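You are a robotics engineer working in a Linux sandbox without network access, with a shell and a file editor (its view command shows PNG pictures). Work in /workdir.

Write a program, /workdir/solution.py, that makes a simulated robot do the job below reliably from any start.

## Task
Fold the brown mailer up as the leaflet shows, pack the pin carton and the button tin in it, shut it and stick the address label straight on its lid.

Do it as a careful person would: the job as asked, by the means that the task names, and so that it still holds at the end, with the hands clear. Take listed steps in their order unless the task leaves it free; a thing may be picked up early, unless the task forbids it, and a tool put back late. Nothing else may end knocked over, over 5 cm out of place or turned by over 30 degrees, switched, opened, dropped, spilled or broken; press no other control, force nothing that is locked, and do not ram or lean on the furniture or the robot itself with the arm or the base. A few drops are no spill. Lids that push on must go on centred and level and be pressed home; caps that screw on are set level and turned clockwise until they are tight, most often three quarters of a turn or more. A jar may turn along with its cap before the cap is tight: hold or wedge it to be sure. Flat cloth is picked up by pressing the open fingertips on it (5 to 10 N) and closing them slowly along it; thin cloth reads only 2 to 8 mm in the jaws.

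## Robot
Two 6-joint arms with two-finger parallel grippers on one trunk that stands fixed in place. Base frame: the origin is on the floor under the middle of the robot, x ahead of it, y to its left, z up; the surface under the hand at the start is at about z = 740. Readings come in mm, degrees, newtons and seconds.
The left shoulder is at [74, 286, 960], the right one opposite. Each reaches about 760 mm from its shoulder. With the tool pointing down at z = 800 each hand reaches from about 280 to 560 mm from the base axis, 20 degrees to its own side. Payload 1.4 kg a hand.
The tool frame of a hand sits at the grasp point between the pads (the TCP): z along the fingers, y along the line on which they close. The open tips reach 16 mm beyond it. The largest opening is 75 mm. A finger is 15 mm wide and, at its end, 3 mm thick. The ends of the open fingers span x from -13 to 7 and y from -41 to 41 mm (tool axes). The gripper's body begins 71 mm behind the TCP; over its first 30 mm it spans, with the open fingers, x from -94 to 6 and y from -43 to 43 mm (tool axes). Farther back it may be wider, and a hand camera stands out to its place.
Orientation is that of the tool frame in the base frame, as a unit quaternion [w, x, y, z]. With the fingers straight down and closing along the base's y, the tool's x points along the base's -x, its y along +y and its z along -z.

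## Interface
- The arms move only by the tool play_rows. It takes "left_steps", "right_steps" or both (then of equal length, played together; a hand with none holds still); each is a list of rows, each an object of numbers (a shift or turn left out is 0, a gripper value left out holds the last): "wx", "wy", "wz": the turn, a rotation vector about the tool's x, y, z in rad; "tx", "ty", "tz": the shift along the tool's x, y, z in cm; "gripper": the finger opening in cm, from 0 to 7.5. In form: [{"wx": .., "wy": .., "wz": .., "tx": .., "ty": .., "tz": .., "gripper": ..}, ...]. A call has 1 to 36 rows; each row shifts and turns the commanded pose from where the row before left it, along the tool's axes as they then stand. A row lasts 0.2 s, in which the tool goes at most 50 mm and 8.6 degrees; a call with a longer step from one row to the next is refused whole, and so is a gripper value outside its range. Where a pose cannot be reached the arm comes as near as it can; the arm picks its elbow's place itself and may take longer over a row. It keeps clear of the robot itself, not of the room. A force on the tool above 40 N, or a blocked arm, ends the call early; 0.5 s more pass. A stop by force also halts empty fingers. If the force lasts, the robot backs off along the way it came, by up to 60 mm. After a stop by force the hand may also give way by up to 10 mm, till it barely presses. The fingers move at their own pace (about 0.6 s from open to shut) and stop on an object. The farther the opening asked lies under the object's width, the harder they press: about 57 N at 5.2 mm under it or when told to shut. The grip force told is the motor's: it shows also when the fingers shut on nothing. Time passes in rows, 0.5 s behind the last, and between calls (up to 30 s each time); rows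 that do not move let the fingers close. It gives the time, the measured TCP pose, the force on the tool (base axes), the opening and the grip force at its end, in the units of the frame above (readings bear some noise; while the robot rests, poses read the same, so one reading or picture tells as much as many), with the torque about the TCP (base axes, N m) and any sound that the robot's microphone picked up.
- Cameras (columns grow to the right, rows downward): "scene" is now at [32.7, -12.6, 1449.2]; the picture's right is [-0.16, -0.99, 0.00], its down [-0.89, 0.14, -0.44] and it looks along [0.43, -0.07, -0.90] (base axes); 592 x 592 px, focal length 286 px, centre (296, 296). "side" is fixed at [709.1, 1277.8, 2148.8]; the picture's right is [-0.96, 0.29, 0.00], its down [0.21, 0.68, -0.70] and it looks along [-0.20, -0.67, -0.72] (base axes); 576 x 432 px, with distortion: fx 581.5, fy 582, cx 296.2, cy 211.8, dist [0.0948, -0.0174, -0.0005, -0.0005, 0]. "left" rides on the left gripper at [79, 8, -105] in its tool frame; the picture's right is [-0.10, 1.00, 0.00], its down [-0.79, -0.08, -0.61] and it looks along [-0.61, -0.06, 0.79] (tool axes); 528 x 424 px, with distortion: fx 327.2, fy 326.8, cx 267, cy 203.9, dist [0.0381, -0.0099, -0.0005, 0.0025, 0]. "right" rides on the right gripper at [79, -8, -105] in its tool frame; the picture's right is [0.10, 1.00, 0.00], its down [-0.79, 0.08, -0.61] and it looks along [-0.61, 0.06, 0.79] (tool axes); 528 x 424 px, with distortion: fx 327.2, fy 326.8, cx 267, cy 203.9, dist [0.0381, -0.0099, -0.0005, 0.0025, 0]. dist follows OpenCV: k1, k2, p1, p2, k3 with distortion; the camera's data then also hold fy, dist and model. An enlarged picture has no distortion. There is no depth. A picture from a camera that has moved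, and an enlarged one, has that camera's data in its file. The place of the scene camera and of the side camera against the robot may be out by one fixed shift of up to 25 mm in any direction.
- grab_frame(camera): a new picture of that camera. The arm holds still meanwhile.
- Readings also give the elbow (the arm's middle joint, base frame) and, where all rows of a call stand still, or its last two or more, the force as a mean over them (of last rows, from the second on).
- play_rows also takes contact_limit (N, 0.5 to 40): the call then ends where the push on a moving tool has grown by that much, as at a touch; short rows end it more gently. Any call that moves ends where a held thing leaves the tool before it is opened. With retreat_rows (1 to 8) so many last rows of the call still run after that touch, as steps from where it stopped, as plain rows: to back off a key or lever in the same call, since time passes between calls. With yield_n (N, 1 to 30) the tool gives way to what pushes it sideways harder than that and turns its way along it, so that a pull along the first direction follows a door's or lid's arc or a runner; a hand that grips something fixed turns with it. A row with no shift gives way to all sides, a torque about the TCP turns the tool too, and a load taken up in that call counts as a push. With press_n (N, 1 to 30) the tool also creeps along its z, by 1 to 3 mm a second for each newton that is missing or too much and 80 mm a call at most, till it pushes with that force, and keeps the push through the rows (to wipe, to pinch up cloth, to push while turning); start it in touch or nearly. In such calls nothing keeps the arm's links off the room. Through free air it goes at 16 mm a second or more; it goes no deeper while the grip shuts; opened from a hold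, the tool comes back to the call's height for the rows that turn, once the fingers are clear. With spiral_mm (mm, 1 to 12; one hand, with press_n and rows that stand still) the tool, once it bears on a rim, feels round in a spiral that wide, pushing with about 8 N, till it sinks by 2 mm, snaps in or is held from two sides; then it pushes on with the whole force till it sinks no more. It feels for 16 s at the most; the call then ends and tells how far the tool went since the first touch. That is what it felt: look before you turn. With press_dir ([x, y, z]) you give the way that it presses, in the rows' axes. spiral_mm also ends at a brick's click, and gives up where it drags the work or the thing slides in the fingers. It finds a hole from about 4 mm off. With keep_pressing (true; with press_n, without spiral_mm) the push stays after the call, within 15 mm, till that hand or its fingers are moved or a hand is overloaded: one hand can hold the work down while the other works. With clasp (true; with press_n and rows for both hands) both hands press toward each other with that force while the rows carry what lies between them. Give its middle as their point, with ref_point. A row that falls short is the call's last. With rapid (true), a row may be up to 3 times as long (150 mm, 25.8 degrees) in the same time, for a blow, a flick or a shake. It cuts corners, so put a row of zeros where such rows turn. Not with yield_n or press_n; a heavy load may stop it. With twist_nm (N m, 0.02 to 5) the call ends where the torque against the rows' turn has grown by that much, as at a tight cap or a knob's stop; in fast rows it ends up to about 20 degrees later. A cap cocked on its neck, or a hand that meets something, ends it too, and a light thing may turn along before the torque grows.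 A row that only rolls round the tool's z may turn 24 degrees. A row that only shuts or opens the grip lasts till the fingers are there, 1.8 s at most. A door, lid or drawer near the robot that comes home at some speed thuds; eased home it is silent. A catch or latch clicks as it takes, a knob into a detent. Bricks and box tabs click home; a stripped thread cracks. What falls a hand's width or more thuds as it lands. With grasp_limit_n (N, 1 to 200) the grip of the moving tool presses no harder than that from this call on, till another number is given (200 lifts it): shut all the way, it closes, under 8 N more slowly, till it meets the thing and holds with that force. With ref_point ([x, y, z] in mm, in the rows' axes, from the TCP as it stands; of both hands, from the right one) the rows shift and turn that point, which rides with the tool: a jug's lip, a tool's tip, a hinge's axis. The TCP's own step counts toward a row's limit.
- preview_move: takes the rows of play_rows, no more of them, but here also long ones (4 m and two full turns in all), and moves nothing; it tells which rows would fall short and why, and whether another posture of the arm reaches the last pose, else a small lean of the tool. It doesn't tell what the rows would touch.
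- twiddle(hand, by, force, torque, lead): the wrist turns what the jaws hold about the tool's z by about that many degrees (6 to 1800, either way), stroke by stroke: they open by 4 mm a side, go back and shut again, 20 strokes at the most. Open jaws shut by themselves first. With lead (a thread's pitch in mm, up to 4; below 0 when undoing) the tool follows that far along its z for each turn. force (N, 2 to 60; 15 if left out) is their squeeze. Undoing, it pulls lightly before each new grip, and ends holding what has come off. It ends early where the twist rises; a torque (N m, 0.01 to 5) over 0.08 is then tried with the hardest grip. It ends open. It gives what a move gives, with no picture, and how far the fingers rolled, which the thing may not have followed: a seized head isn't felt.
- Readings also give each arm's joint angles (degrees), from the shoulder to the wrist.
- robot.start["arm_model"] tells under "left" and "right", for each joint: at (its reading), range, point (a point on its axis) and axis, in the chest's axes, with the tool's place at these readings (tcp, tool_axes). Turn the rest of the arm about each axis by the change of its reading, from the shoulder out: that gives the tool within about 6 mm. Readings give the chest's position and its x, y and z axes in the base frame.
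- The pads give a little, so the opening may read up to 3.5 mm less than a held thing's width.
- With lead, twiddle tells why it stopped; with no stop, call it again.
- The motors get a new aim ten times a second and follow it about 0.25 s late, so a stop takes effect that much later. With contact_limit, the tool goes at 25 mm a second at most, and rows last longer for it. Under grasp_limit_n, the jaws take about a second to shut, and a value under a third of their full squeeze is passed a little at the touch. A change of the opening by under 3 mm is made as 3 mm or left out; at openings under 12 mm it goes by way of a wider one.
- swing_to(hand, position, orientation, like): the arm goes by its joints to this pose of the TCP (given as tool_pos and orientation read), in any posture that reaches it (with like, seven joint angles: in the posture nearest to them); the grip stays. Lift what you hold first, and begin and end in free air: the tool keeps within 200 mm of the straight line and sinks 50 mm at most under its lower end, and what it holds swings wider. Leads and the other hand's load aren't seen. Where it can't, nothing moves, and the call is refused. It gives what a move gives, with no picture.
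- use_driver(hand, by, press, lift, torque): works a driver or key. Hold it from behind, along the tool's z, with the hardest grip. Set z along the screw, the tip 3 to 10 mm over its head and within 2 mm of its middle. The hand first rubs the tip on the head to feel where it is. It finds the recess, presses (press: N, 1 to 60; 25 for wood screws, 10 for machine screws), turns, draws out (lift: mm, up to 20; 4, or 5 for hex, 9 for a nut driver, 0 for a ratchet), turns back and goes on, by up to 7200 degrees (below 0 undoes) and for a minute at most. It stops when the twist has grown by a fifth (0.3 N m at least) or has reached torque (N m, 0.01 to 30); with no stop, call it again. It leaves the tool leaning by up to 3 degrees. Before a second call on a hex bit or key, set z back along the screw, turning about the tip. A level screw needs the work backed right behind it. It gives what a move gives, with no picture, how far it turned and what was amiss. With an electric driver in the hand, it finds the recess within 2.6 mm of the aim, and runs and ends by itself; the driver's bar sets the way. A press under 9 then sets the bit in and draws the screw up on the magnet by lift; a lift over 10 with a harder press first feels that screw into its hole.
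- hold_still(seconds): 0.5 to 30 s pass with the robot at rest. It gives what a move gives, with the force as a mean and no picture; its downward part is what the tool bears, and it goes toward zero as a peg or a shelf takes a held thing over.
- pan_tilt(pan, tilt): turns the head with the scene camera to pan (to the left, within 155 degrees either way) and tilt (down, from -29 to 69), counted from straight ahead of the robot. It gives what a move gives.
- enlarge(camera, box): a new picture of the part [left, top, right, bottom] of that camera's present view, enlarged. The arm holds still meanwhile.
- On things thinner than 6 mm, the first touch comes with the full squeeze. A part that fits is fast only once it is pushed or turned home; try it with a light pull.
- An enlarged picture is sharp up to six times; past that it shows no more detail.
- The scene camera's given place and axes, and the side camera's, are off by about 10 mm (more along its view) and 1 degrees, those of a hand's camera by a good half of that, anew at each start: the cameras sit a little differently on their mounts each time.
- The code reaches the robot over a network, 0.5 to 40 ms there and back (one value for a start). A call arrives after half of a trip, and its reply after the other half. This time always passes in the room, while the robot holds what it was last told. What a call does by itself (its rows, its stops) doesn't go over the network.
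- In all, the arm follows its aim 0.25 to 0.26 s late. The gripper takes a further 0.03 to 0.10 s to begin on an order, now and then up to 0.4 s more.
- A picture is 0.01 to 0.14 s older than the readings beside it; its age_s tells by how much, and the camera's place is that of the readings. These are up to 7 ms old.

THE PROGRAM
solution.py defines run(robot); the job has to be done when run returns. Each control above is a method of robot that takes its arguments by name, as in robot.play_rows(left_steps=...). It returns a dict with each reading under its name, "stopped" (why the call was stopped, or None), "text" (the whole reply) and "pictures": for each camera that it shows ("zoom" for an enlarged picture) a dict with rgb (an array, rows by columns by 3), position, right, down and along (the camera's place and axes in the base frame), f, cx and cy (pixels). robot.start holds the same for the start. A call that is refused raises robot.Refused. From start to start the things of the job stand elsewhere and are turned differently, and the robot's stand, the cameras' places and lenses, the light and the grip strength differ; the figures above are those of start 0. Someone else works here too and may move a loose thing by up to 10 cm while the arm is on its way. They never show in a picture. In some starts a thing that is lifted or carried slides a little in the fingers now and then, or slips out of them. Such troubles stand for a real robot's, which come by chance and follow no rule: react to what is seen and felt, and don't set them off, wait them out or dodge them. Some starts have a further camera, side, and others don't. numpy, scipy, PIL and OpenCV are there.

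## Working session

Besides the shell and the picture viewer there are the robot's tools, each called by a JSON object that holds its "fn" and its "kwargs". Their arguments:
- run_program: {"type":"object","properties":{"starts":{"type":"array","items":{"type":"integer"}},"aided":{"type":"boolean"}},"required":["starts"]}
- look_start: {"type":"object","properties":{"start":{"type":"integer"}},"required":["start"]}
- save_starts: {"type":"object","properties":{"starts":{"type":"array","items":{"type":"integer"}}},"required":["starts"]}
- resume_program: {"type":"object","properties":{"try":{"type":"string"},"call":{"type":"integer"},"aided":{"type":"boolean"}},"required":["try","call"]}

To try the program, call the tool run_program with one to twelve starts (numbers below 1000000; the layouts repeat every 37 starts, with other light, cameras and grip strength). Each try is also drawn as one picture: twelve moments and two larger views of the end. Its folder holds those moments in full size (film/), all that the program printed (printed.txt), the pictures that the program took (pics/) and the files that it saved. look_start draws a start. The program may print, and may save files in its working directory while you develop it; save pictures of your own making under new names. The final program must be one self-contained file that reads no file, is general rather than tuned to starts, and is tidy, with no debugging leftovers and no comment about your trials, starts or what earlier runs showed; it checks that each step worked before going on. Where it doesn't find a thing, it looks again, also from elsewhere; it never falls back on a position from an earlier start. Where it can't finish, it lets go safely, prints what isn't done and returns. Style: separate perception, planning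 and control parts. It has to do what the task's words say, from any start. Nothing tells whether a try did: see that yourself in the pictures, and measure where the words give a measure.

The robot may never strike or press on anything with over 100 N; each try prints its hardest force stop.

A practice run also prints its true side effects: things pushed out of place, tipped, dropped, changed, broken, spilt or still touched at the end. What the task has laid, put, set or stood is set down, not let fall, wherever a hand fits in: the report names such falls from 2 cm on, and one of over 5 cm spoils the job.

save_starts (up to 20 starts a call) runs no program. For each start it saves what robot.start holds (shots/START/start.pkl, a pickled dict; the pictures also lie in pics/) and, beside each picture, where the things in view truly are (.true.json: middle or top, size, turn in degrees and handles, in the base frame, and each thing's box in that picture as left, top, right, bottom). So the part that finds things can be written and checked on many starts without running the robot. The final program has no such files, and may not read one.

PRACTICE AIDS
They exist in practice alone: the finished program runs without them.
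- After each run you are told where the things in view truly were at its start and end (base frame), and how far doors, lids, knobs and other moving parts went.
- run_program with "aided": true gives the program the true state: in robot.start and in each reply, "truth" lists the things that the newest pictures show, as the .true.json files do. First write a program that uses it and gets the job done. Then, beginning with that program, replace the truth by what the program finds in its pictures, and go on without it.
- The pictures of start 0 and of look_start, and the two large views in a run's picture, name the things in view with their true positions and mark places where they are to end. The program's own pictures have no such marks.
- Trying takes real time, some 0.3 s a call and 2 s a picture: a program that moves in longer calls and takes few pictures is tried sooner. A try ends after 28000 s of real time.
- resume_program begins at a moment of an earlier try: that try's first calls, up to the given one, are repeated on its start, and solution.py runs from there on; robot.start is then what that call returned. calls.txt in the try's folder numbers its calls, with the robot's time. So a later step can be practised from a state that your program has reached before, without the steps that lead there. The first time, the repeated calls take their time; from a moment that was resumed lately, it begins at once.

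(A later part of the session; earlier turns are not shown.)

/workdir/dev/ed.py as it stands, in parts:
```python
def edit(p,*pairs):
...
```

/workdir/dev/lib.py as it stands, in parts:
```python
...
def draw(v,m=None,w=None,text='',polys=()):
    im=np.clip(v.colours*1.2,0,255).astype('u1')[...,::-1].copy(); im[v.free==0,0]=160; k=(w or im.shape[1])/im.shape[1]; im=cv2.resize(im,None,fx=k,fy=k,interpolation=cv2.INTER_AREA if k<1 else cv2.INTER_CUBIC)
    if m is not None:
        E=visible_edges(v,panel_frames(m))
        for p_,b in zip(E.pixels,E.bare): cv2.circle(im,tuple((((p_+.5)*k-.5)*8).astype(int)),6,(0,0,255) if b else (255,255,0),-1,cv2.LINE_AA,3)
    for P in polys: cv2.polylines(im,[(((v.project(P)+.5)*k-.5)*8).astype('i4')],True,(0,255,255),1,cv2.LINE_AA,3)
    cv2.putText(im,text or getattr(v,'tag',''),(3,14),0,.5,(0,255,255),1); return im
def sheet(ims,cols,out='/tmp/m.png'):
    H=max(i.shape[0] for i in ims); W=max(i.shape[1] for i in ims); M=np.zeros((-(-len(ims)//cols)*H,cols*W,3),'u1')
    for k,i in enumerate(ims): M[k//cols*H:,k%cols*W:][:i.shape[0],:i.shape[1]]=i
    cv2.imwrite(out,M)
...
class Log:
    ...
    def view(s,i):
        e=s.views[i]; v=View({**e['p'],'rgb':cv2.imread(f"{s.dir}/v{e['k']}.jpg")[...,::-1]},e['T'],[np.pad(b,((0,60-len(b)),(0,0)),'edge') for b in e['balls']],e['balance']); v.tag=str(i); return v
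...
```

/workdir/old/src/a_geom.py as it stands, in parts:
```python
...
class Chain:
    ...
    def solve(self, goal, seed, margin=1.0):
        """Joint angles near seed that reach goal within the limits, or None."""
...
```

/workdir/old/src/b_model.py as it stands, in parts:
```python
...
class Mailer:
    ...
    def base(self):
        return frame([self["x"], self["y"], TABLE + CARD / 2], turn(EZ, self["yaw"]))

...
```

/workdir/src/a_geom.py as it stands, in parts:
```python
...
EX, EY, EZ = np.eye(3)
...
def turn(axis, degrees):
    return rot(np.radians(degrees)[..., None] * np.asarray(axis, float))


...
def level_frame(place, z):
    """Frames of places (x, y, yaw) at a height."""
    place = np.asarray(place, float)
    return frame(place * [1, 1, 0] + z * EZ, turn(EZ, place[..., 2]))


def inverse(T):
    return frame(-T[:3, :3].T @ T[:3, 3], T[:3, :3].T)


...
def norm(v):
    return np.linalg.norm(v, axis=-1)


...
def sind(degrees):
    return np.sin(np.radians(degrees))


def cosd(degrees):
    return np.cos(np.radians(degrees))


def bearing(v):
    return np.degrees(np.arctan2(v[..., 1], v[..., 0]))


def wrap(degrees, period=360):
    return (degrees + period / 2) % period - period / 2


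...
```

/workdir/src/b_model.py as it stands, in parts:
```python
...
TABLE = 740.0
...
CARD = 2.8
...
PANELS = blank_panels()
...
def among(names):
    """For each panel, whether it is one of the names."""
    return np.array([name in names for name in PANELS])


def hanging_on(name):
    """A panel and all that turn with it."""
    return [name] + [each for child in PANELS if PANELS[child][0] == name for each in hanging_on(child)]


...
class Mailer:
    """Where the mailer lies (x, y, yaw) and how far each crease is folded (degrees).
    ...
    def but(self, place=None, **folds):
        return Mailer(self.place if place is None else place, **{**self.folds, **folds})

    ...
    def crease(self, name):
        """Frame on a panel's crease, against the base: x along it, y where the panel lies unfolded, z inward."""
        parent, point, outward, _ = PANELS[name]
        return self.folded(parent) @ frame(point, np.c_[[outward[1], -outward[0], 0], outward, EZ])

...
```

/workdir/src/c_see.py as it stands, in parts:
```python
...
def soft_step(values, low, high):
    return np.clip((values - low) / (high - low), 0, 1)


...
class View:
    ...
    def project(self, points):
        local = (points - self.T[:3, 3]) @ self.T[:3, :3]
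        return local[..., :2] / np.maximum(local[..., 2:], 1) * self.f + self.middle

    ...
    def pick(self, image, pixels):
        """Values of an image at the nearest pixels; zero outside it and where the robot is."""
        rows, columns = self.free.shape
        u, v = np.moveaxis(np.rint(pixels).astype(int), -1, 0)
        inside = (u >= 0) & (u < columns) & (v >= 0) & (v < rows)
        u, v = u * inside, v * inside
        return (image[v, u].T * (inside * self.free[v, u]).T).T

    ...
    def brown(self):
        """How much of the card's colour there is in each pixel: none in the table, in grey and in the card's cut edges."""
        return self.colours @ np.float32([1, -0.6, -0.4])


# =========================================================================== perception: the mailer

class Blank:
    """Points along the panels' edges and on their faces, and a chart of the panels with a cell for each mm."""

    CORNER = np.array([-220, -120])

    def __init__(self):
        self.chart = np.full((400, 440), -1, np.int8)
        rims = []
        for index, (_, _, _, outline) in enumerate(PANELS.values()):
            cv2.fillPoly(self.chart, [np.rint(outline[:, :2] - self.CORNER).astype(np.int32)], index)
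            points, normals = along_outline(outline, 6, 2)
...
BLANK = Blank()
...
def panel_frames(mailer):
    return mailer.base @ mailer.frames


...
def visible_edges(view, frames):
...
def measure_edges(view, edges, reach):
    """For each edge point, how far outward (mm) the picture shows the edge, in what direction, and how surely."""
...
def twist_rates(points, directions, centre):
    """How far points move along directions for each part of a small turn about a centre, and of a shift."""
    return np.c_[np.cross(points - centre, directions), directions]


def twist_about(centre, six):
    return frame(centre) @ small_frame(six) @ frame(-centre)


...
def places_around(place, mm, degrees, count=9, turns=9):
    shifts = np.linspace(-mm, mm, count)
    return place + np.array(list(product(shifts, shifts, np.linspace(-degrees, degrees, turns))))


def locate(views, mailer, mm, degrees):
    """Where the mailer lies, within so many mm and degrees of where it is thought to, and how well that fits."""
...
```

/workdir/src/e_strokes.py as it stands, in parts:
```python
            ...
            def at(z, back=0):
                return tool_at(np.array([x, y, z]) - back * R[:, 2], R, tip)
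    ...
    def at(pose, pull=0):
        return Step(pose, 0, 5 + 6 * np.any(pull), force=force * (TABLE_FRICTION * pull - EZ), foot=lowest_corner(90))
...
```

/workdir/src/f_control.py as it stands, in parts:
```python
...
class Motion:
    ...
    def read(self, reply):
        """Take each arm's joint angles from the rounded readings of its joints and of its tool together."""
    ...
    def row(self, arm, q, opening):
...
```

View /tmp/m.png

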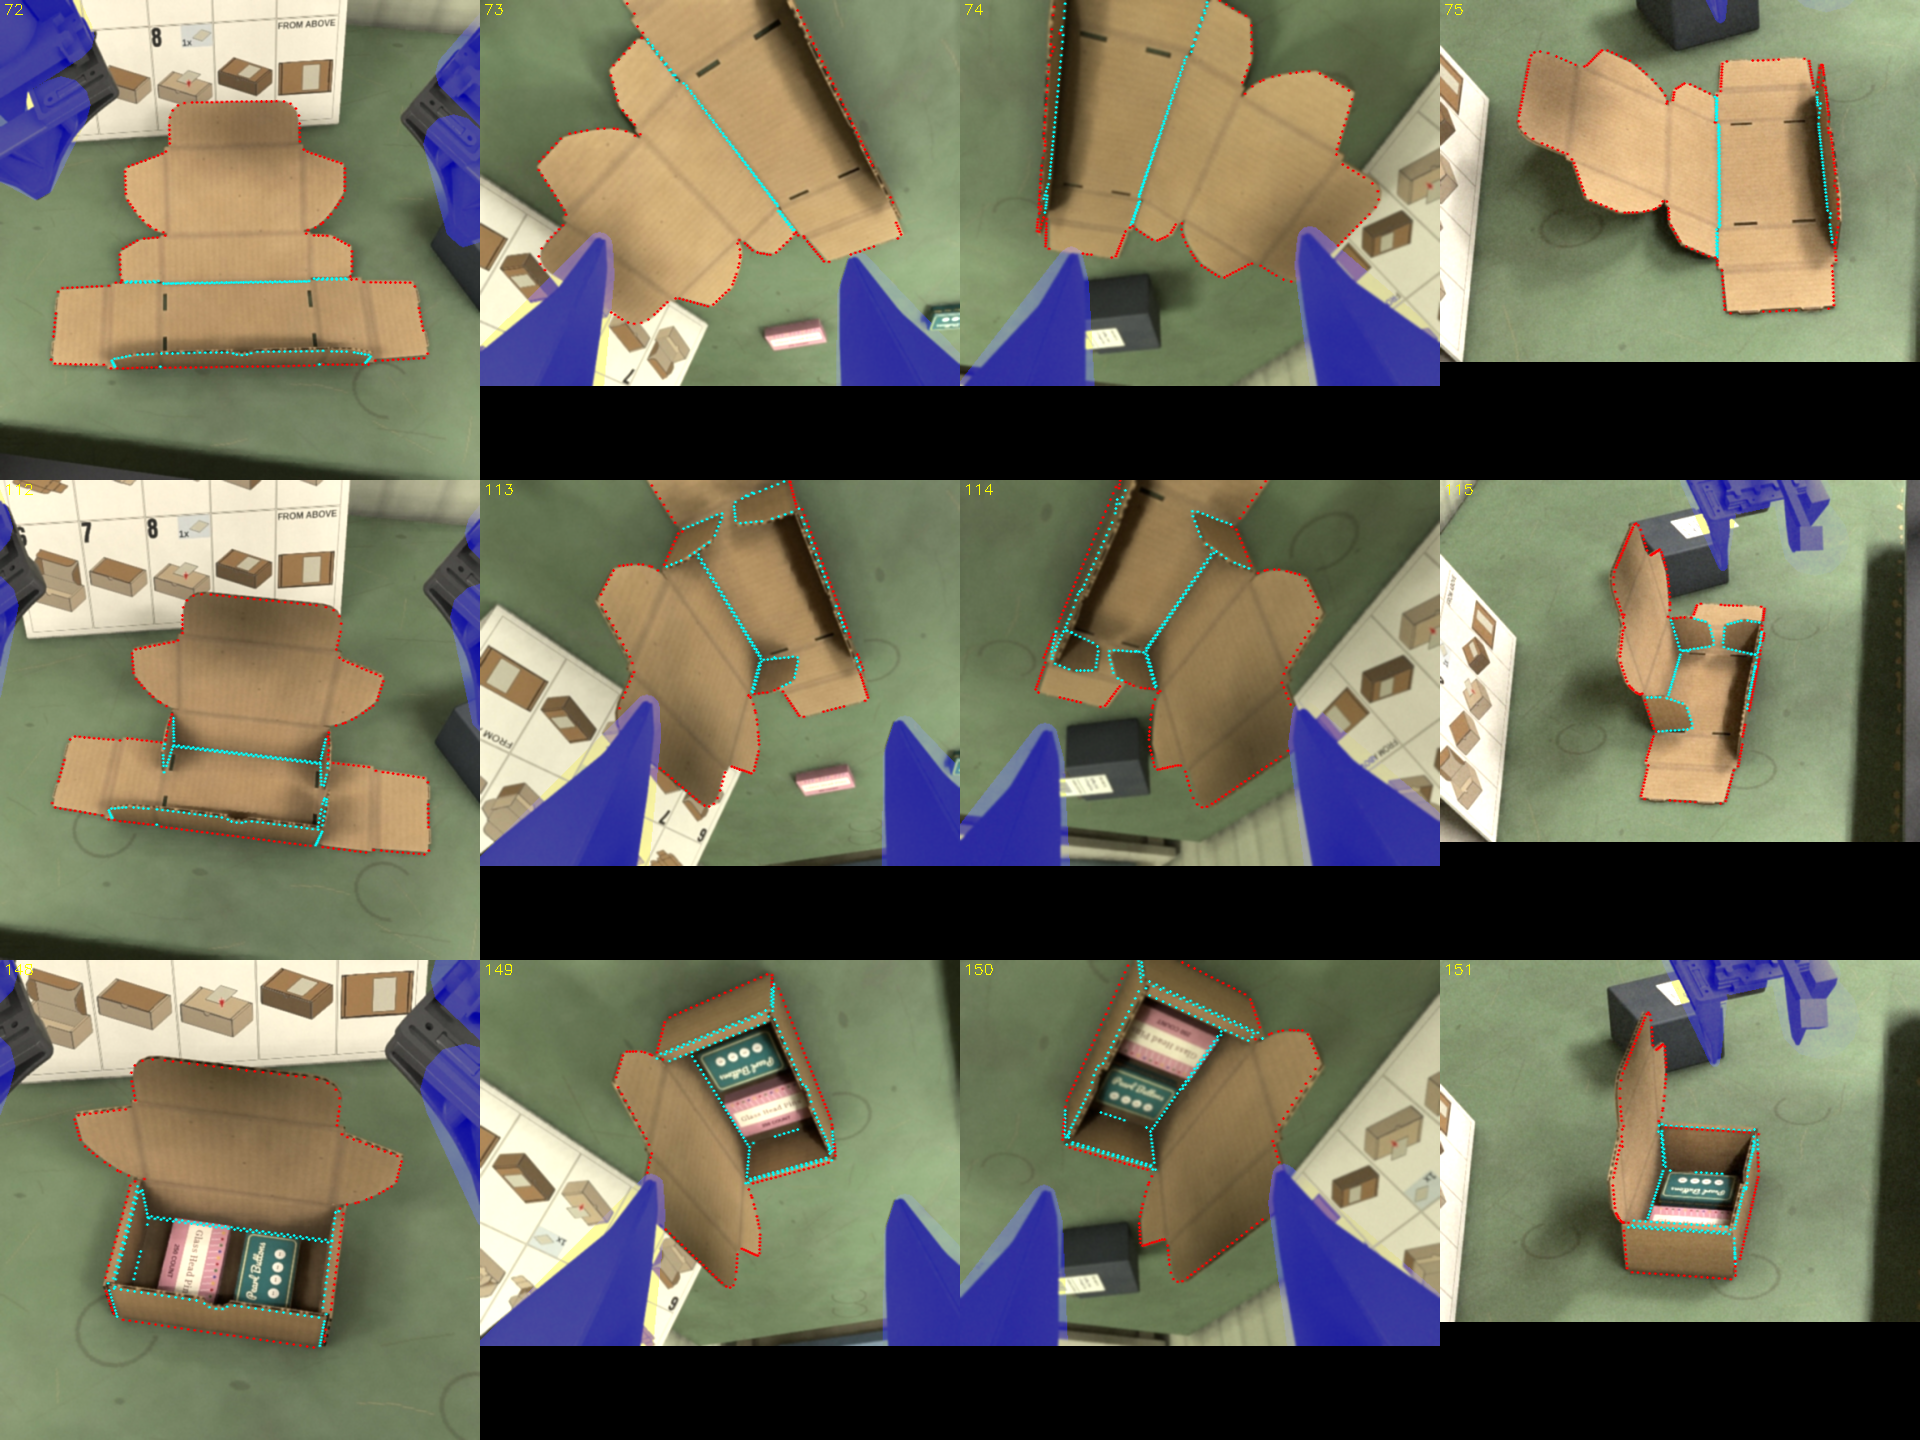

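```bash
cd /workdir && cat > /tmp/a.py <<'E'
exec(open('dev/lib.py').read())
ims=[]
for run,k in (('119_start6',18),('119_start29',17),('119_start5',24),('119_start20',18)):
    L=Log(run); row=[];row2=[]
    print(run,len(L.looks[k]['views']))
    for i in L.looks[k]['views'][:2]:
        v=L.view(i); row.append(draw(v,None,450)[:380])
        I=np.log(v.colours@np.float32([.6,.3,.1])+10)
        gx,gy=(cv2.Sobel(I,-1,a,b)/8 for a,b in ((1,0),(0,1)))
        gx-=cv2.GaussianBlur(gx,(0,0),3);gy-=cv2.GaussianBlur(gy,(0,0),3)
        e=np.clip(np.hypot(gx,gy)/.05,0,1)
        e=cv2.cvtColor((e*255).astype('u1'),cv2.COLOR_GRAY2BGR); row.append(cv2.resize(e,None,fx=450/e.shape[1],fy=450/e.shape[1],interpolation=cv2.INTER_AREA)[:380])
    ims+=row
sheet(ims,4)
m=L.m(18);t=time.time()
for i in range(50): F=panel_frames(m.but(back=i))
print((time.time()-t)/50);t=time.time()
for i in range(50): E=visible_edges(v,F)
print((time.time()-t)/50,len(BLANK.points),len(E.panel))
E
python3 /tmp/a.py
```

```text
119_start6 4
119_start29 4
119_start5 4
119_start20 4
0.000507192611694336
0.0014784431457519531 881 368
```

View /tmp/m.png

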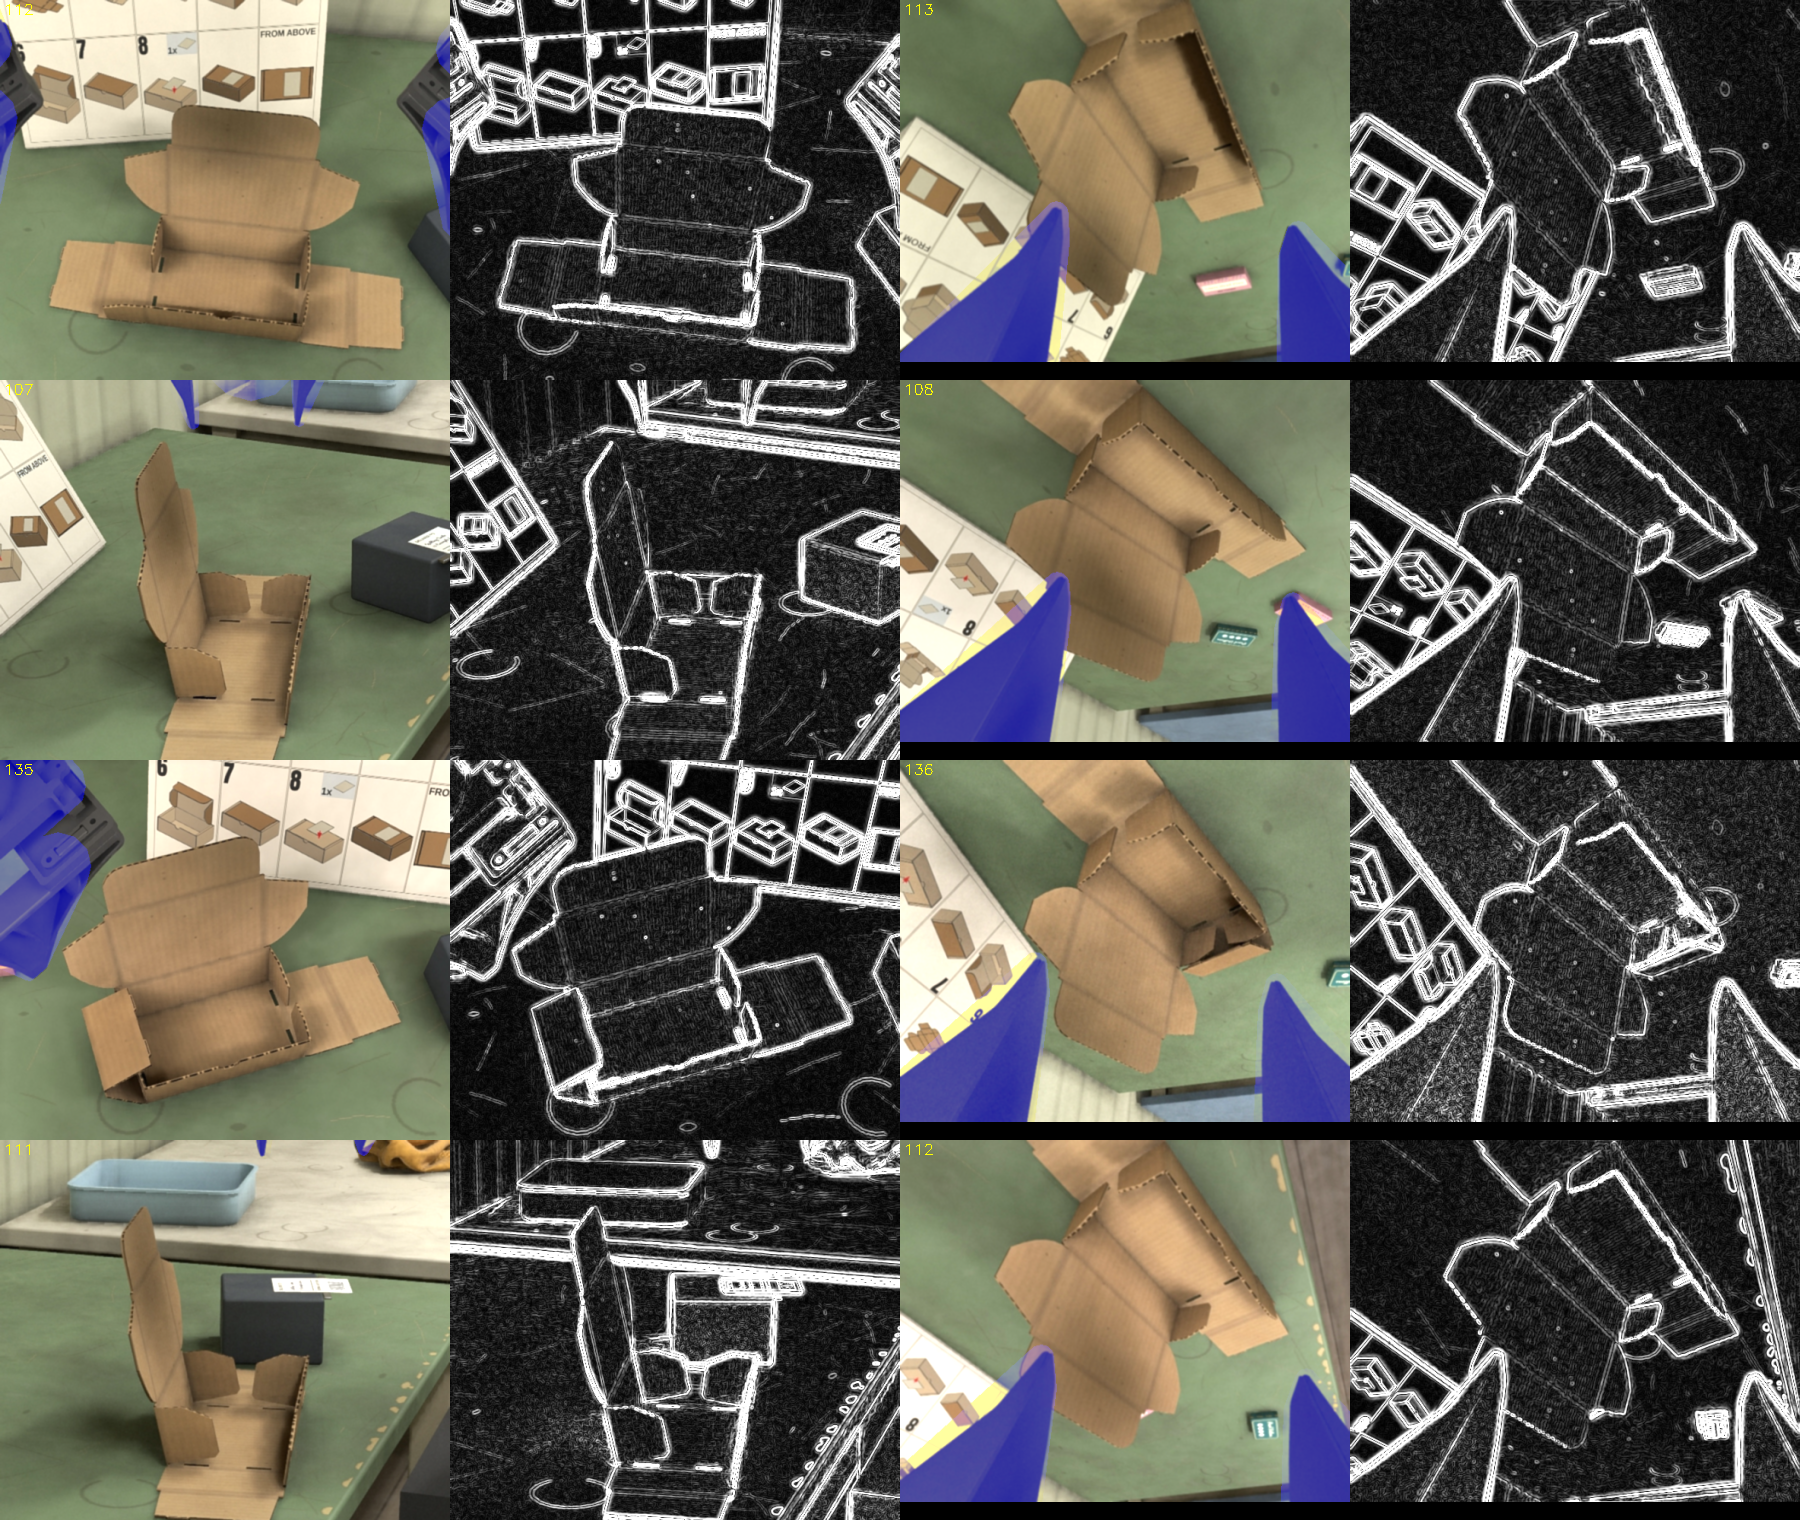

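```bash
cd /workdir && cp -r src old/src_c13 && cat dev/ed.py && sed -n 1,135p src/a_geom.py | grep -A1 '^def \|^class \|^import\|^from\|    def ' | grep -v '^--' | cut -c1-170
```

```text
def edit(p,*pairs):
    import glob
    p=p if '/' in p else glob.glob('/workdir/src/'+p+'*')[0]
    s=open(p).read()
    for x in pairs:
        if len(x)==2:
            assert x[0] in s,(p,x[0]); s=s.replace(*x)
        else:
            a=s.index(x[0]); b=s.index(x[1],a) if x[1] else len(s); s=s[:a]+x[2]+s[b:]
    open(p,'w').write(s)
import re
from collections import namedtuple
from functools import cached_property
from itertools import islice, product, takewhile

import cv2
import numpy as np
from scipy.ndimage import map_coordinates
from scipy.optimize import least_squares
from scipy.sparse import coo_matrix
from scipy.sparse.csgraph import dijkstra
from scipy.spatial.transform import Rotation

class Trouble(Exception):
    """A step could not be done."""
def rot(vector):
    """Rotation matrices of rotation vectors (rad)."""
def rotvec(matrix):
    return Rotation.from_matrix(matrix[:3, :3]).as_rotvec()
def turn(axis, degrees):
    return rot(np.radians(degrees)[..., None] * np.asarray(axis, float))
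def frame(position=(0, 0, 0), rotation=np.eye(3)):
    T = np.zeros(np.broadcast_shapes(np.shape(position)[:-1], np.shape(rotation)[:-2]) + (4, 4))
def small_frame(six):
    """Frame of a rotation vector followed by a shift."""
def level_frame(place, z):
    """Frames of places (x, y, yaw) at a height."""
def inverse(T):
    return frame(-T[:3, :3].T @ T[:3, 3], T[:3, :3].T)
def apply(T, points):
    return np.asarray(points, float) @ T[:3, :3].T + T[:3, 3]
def about(point, axis, degrees):
    """Frame that turns about a line."""
def norm(v):
    return np.linalg.norm(v, axis=-1)
def unit(v):
    return v / np.maximum(norm(v)[..., None], 1e-12)
def sind(degrees):
    return np.sin(np.radians(degrees))
def cosd(degrees):
    return np.cos(np.radians(degrees))
def bearing(v):
    return np.degrees(np.arctan2(v[..., 1], v[..., 0]))
def wrap(degrees, period=360):
    return (degrees + period / 2) % period - period / 2
def leading(flags):
    """How many flags are true before the first false one."""
def gap(A, B):
    """Distance (mm) and angle (degrees) between frames."""
def blend(A, B, share):
    share = np.asarray(share)[..., None]
def between(A, B, mm, degrees):
    """Frames that lead from A to B in steps no longer than given."""
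def rectangle(length, width):
    return np.array([[1, -1, 0], [1, 1, 0], [-1, 1, 0], [-1, -1, 0]]) * [length / 2, width / 2, 0]
def widened(points, mm):
    return (points[:, None] + mm * np.vstack([np.eye(3), -np.eye(3)])).reshape(-1, 3)
def along_outline(outline, spacing, trim=0):
    """Points along an anticlockwise outline, and the outward normal at each."""
```

```bash
cd /workdir && python3 - <<'E'
exec(open('dev/ed.py').read())
edit('c_see',('''        return self.colours @ np.float32([1, -0.6, -0.4])
''','''        return self.colours @ np.float32([1, -0.6, -0.4])

    @cached_property
    def evidence(self):
        """At half size, from 0 to 1: the card's outline facing in each of 16 directions, then lines on the card in each of 8."""
        def slopes(image):
            return cv2.resize(np.dstack(np.gradient(image)[::-1]), None, fx=0.5, fy=0.5, interpolation=cv2.INTER_AREA)
        rims, lines = slopes(cv2.GaussianBlur(self.card, (0, 0), 1.3)), slopes(np.log(self.colours[..., :2].mean(2) + 12))
        lines -= cv2.medianBlur(np.dstack([lines, lines]), 5)[..., :2]
        lines *= cv2.resize(cv2.dilate(self.card, np.ones((7, 7))), lines.shape[1::-1])[..., None]
        ways = turn(EZ, np.arange(16) * 22.5)[:, :2, :2].astype(np.float32)
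        layers = [soft_step(-rims @ way[:, 0] - 1.5 * abs(rims @ way[:, 1]), 0.015, 0.08) for way in ways]
        layers += [soft_step(abs(lines @ way[:, 0]) - 1.5 * abs(lines @ way[:, 1]), 0.006, 0.025) for way in ways[:8]]
        return cv2.GaussianBlur(cv2.dilate(np.dstack(layers), np.ones((3, 3))), (0, 0), 0.8)
'''))
E
cat > src/c_track.py <<'E'


# =========================================================================== perception: following the mailer's shape

def evidence_at(view, pixels, outward, bare):
    """From 0 to 1, how clearly a view shows edges that face outward at some pixels."""
    way = np.rint(bearing(outward) / 22.5).astype(int)
    u, v = np.moveaxis(np.clip((pixels + 0.5) / 2, 0, np.subtract(view.evidence.shape[1::-1], 1)).astype(int), -1, 0)
    return view.evidence[v, u, np.where(bare, way % 16, 16 + way % 8)]


def edge_scores(view, edges):
    """How much each edge point speaks for a shape, or against it."""
    return edges.length * (evidence_at(view, edges.pixels, edges.outward, edges.bare) - np.where(edges.bare, 0.55, 0.4))


def support(views, mailer):
    frames = panel_frames(mailer)
    return sum(edge_scores(view, visible_edges(view, frames)).sum() for view in views)


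def shares_seen(views, mailer):
    """For each panel, about what share of its edges the views show where they should."""
    seen, due = np.zeros((2, len(PANELS)))
    for view in views:
        edges = visible_edges(view, panel_frames(mailer))
        np.add.at(seen, edges.panel, edges.length * evidence_at(view, edges.pixels, edges.outward, edges.bare))
        np.add.at(due, edges.panel, edges.length)
    return dict(zip(PANELS, seen / (due + 2)))


def place_by_edges(views, mailer, mm=20, degrees=8):
    """The place near by at which the edges of the mailer, without its tall back, fit best, and their score."""
    places = places_around(mailer.place, mm, degrees, 11, 9)
    moves, scores = level_frame(places, TABLE + CARD / 2) @ inverse(mailer.base), 0
    for view in views:
        edges = visible_edges(view, panel_frames(mailer))
        low = ~among(hanging_on("back"))[edges.panel]
        pixels = view.project(edges.points[low] @ moves[:, :3, :3].transpose(0, 2, 1) + moves[:, None, :3, 3])
        scores += view.pick(view.free, pixels) * (evidence_at(view, pixels, edges.outward[low], edges.bare[low]) - 0.3) @ (
            edges.length[low] * np.where(edges.bare[low], 1, 0.5))
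    return scores.max(), mailer.but(places[scores.argmax()])


def fit_shape(views, mailer, spreads, reaches):
    """Adjust place and folds, and slightly the views' cameras, to the edges; spreads tells how unsure each fold is."""
    count, centre = 3 + len(PANELS), mailer.base[:3, 3]
    firmness = np.r_[30, 30, 10, [spreads.get(name, 1e-3) for name in PANELS],
                     np.tile([0.005] * 3 + [1.5] * 3, len(views))] ** -2.0
    moved = np.zeros(len(firmness))
    for reach in reaches:
        frames, rows = panel_frames(mailer), []
        hinges = mailer.base @ np.array([mailer.crease(name) if parent else np.eye(4) for name, (parent, *_) in PANELS.items()])
        for index, view in enumerate(views):
            edges = visible_edges(view, frames)
            misses, directions, sure = measure_edges(view, edges, reach)
            twists = twist_rates(edges.points, directions, centre)
            folds = twists @ np.c_[hinges[:, :3, 0], np.cross(hinges[:, :3, 3] - centre, hinges[:, :3, 0])].T
            rows.append(np.c_[misses, sure * (edges.bare | (reach < 5)), twists[:, 3:5], np.radians(twists[:, 2]),
                              np.radians(folds) * BLANK.hanging[edges.panel], np.kron(np.eye(len(views))[index], twists)])
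        rows, step = np.vstack(rows), 0 * moved
        misses, sure, rates = rows[:, 0], rows[:, 1], rows[:, 2:]
        for _ in range(4):
            weighted = rates.T * 0.4 * sure / (1 + ((misses - rates @ step) / (reach / 4)) ** 2)
            step = np.linalg.solve(weighted @ rates + np.diag(firmness), weighted @ misses - firmness * moved)
        moved += step
        mailer = mailer.but(mailer.place + step[:3], **{name: mailer[name] + more for name, more in zip(PANELS, step[3:])})
        for view, six in zip(views, step[count:].reshape(-1, 6)):
            view.T = inverse(twist_about(centre, six)) @ view.T
    return mailer


def alternatives(mailer, name):
    """Other folds that a panel may have; they go with those of the panels next to it where these move together."""
    if name == "back":
        tipped = [dict(back=angle, rear=angle) for angle in range(6, 40, 2) if mailer["back"] < 45]
        return [dict(back=angle, rear=0) for angle in np.arange(0, 100, 1.5)] + tipped
    if name.startswith("inner"):
        top = "top" + name[-1]
        return [{top: min(share * curl, 82), name: curl - min(share * curl, 82)} for curl in range(0, 184, 5) for share in (0.35, 0.8)]
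    low, high, step = {"fro": (0, 104, 3), "out": (0, 94, 2), "lid": (-4, 94, 2), "ear": (-45, 116, 5)}.get(
        "ear" if "ear" in name else name[:3], (-15, 125, 4))
    return [{name: angle} for angle in range(low, high, step)]


def track(views, last, expected):
    """The mailer as the views show it, given how it was at the last look and how it should be now."""
    def strangeness(shape):
        angles = np.array([[each[name] for name in free] for each in (shape, last, expected)])
        return np.minimum(abs(angles[0] - np.median(angles, 0)) / 4, 4).sum()

    free = [name for name in PANELS if name != "base"]
    guesses = [expected] + [locate(views, shape, 110, 0)[0] for shape in (expected, last)]
    mailer = max((place_by_edges(views, guess) for guess in guesses), key=lambda each: each[0])[1]
    spreads = {name: 3 + abs(last[name] - expected[name]) / 4 for name in free}
    for reaches in ((4, 3), (3, 2, 2)):
        seen = shares_seen(views, mailer)
        for name in free:
            if not name.startswith("top") and min(seen[each] for each in hanging_on(name) if not each.startswith("top")) < SEEN:
                shapes = [mailer] + [mailer.but(**folds) for folds in alternatives(mailer, name)]
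                mailer = max(shapes, key=lambda shape: support(views, shape) - strangeness(shape))
                seen = shares_seen(views, mailer)
        mailer = fit_shape(views, mailer, spreads, reaches)
    return mailer
SEEN=2
E
cat > /tmp/a.py <<'E'
exec(open('dev/lib.py').read())
# statistics of evidence at the truth after a fit
import collections
S=collections.defaultdict(list); ERR=[]; SH=[]
for r in (1,5,6,7,9,20,28,29):
    L=Log(f'119_start{r}'); L.dir=f'/workdir/runs/119_start{r}'
    print(r,len(L.looks),len(L.looks[0]['views']))
    for k in range(0,len(L.looks),3):
        V=[L.view(i) for i in L.looks[k]['views']]; t=L.m(k)
        m=fit_shape(V,t,dict.fromkeys(list(PANELS)[1:],5),(4,3,2,2))
        ERR.append(np.r_[m.place-t.place,[m[n]-t[n] for n in PANELS]]); SH.append(list(shares_seen(V,m).values()))
        for v in V:
            E=visible_edges(v,panel_frames(m))
            for off in (0,14):
                ev=evidence_at(v,E.pixels+off*np.random.randn(2),E.outward,E.bare)
                for b in (0,1): S[off,b]+=list(ev[E.bare==b])
for k,v in S.items(): print(k,(np.histogram(v,5,(0,1.001))[0]/len(v)*100).round())
ERR=np.array(ERR); SH=np.array(SH)
for i,n in enumerate(['x','y','yaw',*PANELS]): print(n,np.percentile(ERR[:,i],[0,5,50,95,100]),(100*np.percentile(SH[:,i-3],[2,10,50,90])).round() if i>2 else '')
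E
time python3 /tmp/a.py
```

```text
1 38 4
5 30 4
6 36 4
7 34 4
9 30 4
20 36 4
28 25 4
29 33 4
(0, 0) [ 3.  6.  8. 12. 72.]
(0, 1) [ 2.  1.  1.  3. 94.]
(14, 0) [45. 14.  8. 10. 23.]
(14, 1) [64.  7.  4.  7. 19.]
x [-1.5 -1.1 -0.2  1.5  2. ] 
y [-1.6 -1.3 -0.4  0.5  0.8] 
yaw [-1.  -0.6 -0.2  0.5  0.8] 
base [-0. -0. -0.  0.  0.] [ 0.  0. 67. 80.]
front [-2.6 -2.5 -1.3  0.1  3.3] [75. 87. 94. 97.]
back [-1.1 -0.7 -0.1  1.   1.7] [ 0.  2. 68. 80.]
lid [-3.  -2.6 -0.5  0.6  1. ] [37. 50. 67. 81.]
tuck [-0.6 -0.3  0.9  2.5  3.4] [86. 91. 96. 97.]
outerR [-1.9 -1.3 -0.4  0.4  0.5] [60. 68. 88. 93.]
topR [-6.7 -0.6  0.   1.1  2. ] [25. 45. 62. 91.]
innerR [-0.8 -0.6 -0.   0.7  2. ] [67. 78. 94. 96.]
back_earR [-3.3 -1.4 -0.1  1.5  2. ] [ 0. 22. 91. 95.]
front_earR [-2.2 -1.6  0.   1.5  2.1] [29. 60. 89. 93.]
wingR [-2.5 -1.   0.3  1.4  2. ] [71. 92. 95. 96.]
outerL [-1.8 -1.5 -0.4  0.4  0.7] [58. 73. 89. 94.]
topL [-0.9 -0.6  0.3  1.5  3.2] [36. 54. 66. 92.]
innerL [-0.9 -0.5  0.2  1.   1.6] [73. 84. 95. 96.]
back_earL [-5.3 -2.5 -0.1  0.7  1.3] [ 0.  0. 87. 95.]
front_earL [-2.3 -1.5  0.   1.1  1.7] [ 0. 28. 90. 94.]
wingL [-3.6 -1.2  0.1  1.1  1.9] [83. 91. 95. 96.]
real	0m16.888s
user	0m28.764s
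sys	0m0.184s
```

```bash
cd /workdir && cat > dev/trk.py <<'E'
# trk.py PREFIX NVIEWS JOLT [chain]: tracker on logged looks
import os; os.environ['OMP_NUM_THREADS']=os.environ['OPENBLAS_NUM_THREADS']='1'
exec(open('/workdir/dev/lib.py').read()); cv2.setNumThreads(1)
from multiprocessing import Pool
pre,nv,jolt=sys.argv[1],int(sys.argv[2]),float(sys.argv[3]); exec(sys.argv[4] if len(sys.argv)>4 else '')
def one(d):
    L=Log.__new__(Log); L.dir=d; L.__dict__.update(pickle.load(open(d+'/log.pkl','rb'))); out=[];E=[];T=[]; rng=np.random.default_rng(len(L.looks)); m=None
    for k in range(len(L.looks)):
        V=[L.view(i) for i in L.looks[k]['views']]; n=len(L.looks[0]['views']); V=V[-n:][:nv]; t,p,l=(L.m(k,w) for w in ('true','pred','last'))
        if m is not None: p=p.but(**{n:m[n] for n in m.folds if p[n]==l[n]}); l=l.but(**m.folds)
        a=rng.uniform(0,360); sft=np.r_[jolt*rng.uniform(.2,1)*np.array([cosd(a),sind(a)]),rng.uniform(-1,1)*jolt/5]
        t0=time.process_time(); r=track(V,l.but(l.place+sft),p.but(p.place+sft)); T.append(time.process_time()-t0); m,q=r if isinstance(r,tuple) else (r,0)
        e=np.r_[m.place-t.place,[m[n]-t[n] for n in m.folds],100*q]; e[2]=wrap(e[2]); E.append(e)
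        bad={n:(round(t[n]),round(m[n])) for n in m.folds if abs(m[n]-t[n])>5}
        if bad or norm(e[:2])>3.5 or abs(e[2])>1.5: out.append(f"{d.split('/')[-1]} {k} {e[:3]} {bad} q={q:.2f}")
    return out,E,T
with Pool(2) as P: R=P.map(one,sorted(glob.glob(f'/workdir/runs/{pre}')),1)
o=sum([r[0] for r in R],[]); print('\n'.join(x[:230] for x in o[:40])); E=np.vstack([r[1] for r in R]); print(len(o),'bad of',len(E),'cpu',np.mean(sum([r[2] for r in R],[])).round(2))
print('; '.join(f"{n}{np.percentile(E[:,i],[1,50,99])}" for i,n in enumerate(['x','y','yaw',*Mailer([0,0,0]).folds,'q']) if n not in('base','heel')))
E
time python3 dev/trk.py '119_start*' 3 0 'SEEN=0.8'
```

```text
119_start1 21 [-1.  -1.  -0.3] {'back_earL': (49, 43)} q=0.00
119_start1 22 [-0.3 -0.9 -0.4] {'back_earL': (84, 79)} q=0.00
119_start1 24 [-1.1 -1.6 -0.3] {'front_earL': (83, 88)} q=0.00
119_start1 25 [-0.6 -1.3  0.4] {'back_earR': (86, 81)} q=0.00
119_start1 26 [-0.9 -1.4  0.3] {'topL': (82, 89), 'innerL': (98, 91)} q=0.00
119_start1 27 [-0.3 -0.9 -0.1] {'topL': (81, 89), 'innerL': (98, 91)} q=0.00
119_start1 28 [ 0.1 -1.4  0.1] {'topR': (82, 91), 'innerR': (97, 89), 'back_earR': (90, 84), 'topL': (81, 89), 'innerL': (98, 91), 'back_earL': (90, 84)} q=0.00
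119_start1 29 [-0.2 -1.1  0.3] {'topR': (82, 91), 'innerR': (97, 90), 'back_earR': (90, 110), 'topL': (81, 89), 'innerL': (98, 91), 'back_earL': (90, 84)} q=0.00
119_start1 30 [-1.1 -1.2 -0.1] {'topR': (82, 91), 'innerR': (97, 90), 'back_earR': (90, 110), 'topL': (81, 89), 'innerL': (98, 91), 'back_earL': (90, 84)} q=0.00
119_start1 31 [-0.8 -1.5 -0.2] {'topR': (82, 91), 'innerR': (97, 91), 'back_earR': (90, 110), 'topL': (81, 89), 'innerL': (98, 92), 'back_earL': (90, 84)} q=0.00
119_start1 32 [ 0.  -1.1  0.1] {'topR': (82, 91), 'back_earR': (90, 111), 'topL': (81, 89), 'innerL': (98, 92), 'back_earL': (90, 84)} q=0.00
119_start1 33 [ 0.2 -0.5 -0.4] {'topR': (82, 91), 'back_earR': (90, 109), 'topL': (81, 88), 'innerL': (98, 92), 'back_earL': (90, 84)} q=0.00
119_start1 34 [-1.  -0.3 -0.5] {'topR': (82, 91), 'innerR': (97, 92), 'back_earR': (90, 109), 'topL': (81, 88), 'innerL': (98, 92), 'back_earL': (90, 110)} q=0.00
119_start1 35 [-0.3 -0.  -0.4] {'topR': (82, 91), 'back_earR': (90, 109), 'topL': (81, 88), 'innerL': (98, 92), 'back_earL': (90, 109)} q=0.00
119_start1 36 [-0.4  0.2 -0.4] {'topR': (82, 90), 'topL': (81, 88), 'innerL': (98, 92), 'back_earL': (90, 109)} q=0.00
119_start1 37 [-0.4 -0.8 -0.2] {'topR': (82, 90), 'topL': (82, 87), 'innerL': (98, 92), 'back_earL': (90, 107)} q=0.00
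119_start20 23 [-0.7  0.6 -0.1] {'innerL': (98, 68)} q=0.00
119_start20 24 [-0.2  0.6 -0.5] {'innerL': (98, 68)} q=0.00
119_start20 25 [-0.7  1.4 -0.1] {'innerL': (98, 68), 'front_earL': (90, 84)} q=0.00
119_start20 26 [0.1 0.5 0.4] {'topR': (82, 58), 'innerR': (98, 121), 'back_earR': (90, 84), 'innerL': (98, 63), 'front_earL': (90, 84)} q=0.00
119_start20 27 [0.3 0.4 0.3] {'topR': (82, 57), 'innerR': (98, 122), 'back_earR': (90, 84), 'innerL': (98, 63)} q=0.00
119_start20 28 [-0.7 -0.4 -0.5] {'topR': (82, 57), 'innerR': (98, 123), 'back_earR': (90, 84), 'innerL': (98, 63)} q=0.00
119_start20 29 [0.3 0.8 0. ] {'topR': (82, 57), 'innerR': (98, 123), 'back_earR': (90, 84), 'innerL': (98, 63), 'front_earL': (90, 84)} q=0.00
119_start20 30 [-0.7 -0.3 -0.6] {'innerR': (98, 68), 'back_earR': (90, 84), 'innerL': (98, 63)} q=0.00
119_start20 31 [0.1 0.3 0.1] {'innerR': (98, 70), 'back_earR': (90, 84), 'innerL': (98, 58), 'front_earL': (90, 84)} q=0.00
119_start20 32 [-0.3  0.1  0.3] {'innerR': (98, 70), 'back_earR': (90, 84), 'innerL': (98, 58), 'front_earL': (90, 84)} q=0.00
119_start20 33 [-0.3  0.8 -0.2] {'innerR': (98, 73), 'back_earR': (90, 84), 'innerL': (98, 58), 'front_earL': (90, 84)} q=0.00
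119_start20 34 [-0.4  1.  -0.3] {'innerR': (98, 75), 'back_earR': (90, 84), 'innerL': (98, 58), 'front_earL': (90, 84)} q=0.00
119_start20 35 [-0.2  1.2 -0.2] {'topR': (82, 76), 'innerR': (98, 76), 'back_earR': (90, 83), 'innerL': (98, 58), 'front_earL': (90, 84)} q=0.00
119_start28 12 [ 0.2  0.1 -0.5] {'front_earR': (83, 91)} q=0.00
119_start28 15 [-0.6  0.9 -0.6] {'back_earL': (84, 79)} q=0.00
119_start28 16 [-0.3  0.9 -0.6] {'back_earL': (84, 79)} q=0.00
119_start28 19 [ 0.3  0.6 -0.5] {'topL': (38, 51), 'innerL': (70, 59)} q=0.00
119_start28 20 [ 0.4 -0.2 -0.4] {'topL': (38, 51), 'innerL': (70, 59)} q=0.00
119_start28 21 [-0.9  0.3 -0.1] {'topL': (38, 48), 'innerL': (71, 64)} q=0.00
119_start28 22 [-0.3  0.6 -0.4] {'topL': (38, 46), 'innerL': (72, 65), 'front_earL': (85, 95)} q=0.00
119_start28 23 [-0.5  0.7 -0.6] {'topL': (38, 47), 'innerL': (72, 65)} q=0.00
119_start28 24 [ 0.1 -0.2 -0.6] {'topL': (38, 47), 'innerL': (72, 64)} q=0.00
119_start29 21 [-1.  -0.6 -0.5] {'topL': (79, 86), 'innerL': (100, 94)} q=0.00
119_start29 23 [ 0.1 -0.2 -0.6] {'topL': (76, 82)} q=0.00
108 bad of 262 cpu 2.38
x[-1.8 -0.2  2. ]; y[-1.8 -0.3  1.1]; yaw[-0.9 -0.2  0.8]; front[-2.7 -1.2  3.9]; back[-1.2  0.2  1.7]; lid[-3.6 -1.2  1.2]; tuck[-1.   1.5  4.2]; outerR[-1.6 -0.4  1.6]; topR[-24.1   0.    9.3]; innerR[-58.5  -0.5  23.7]; back_earR[-25.8  -0.6  20.3]; front_earR[-35.4  -0.2   4.2]; wingR[-2.7  0.2  2. ]; outerL[-2.5 -0.4 36.3]; topL[-33.6   0.4  37.7]; innerL[-71.7  -0.6  70.5]; back_earL[-6.1 -0.3 18.6]; front_earL[-6.  -0.6  4.5]; wingL[-3.   0.1  2.2]; rear[0. 0. 0.]; q[0. 0. 0.]
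real	5m45.925s
user	10m31.703s
sys	0m2.241s
```

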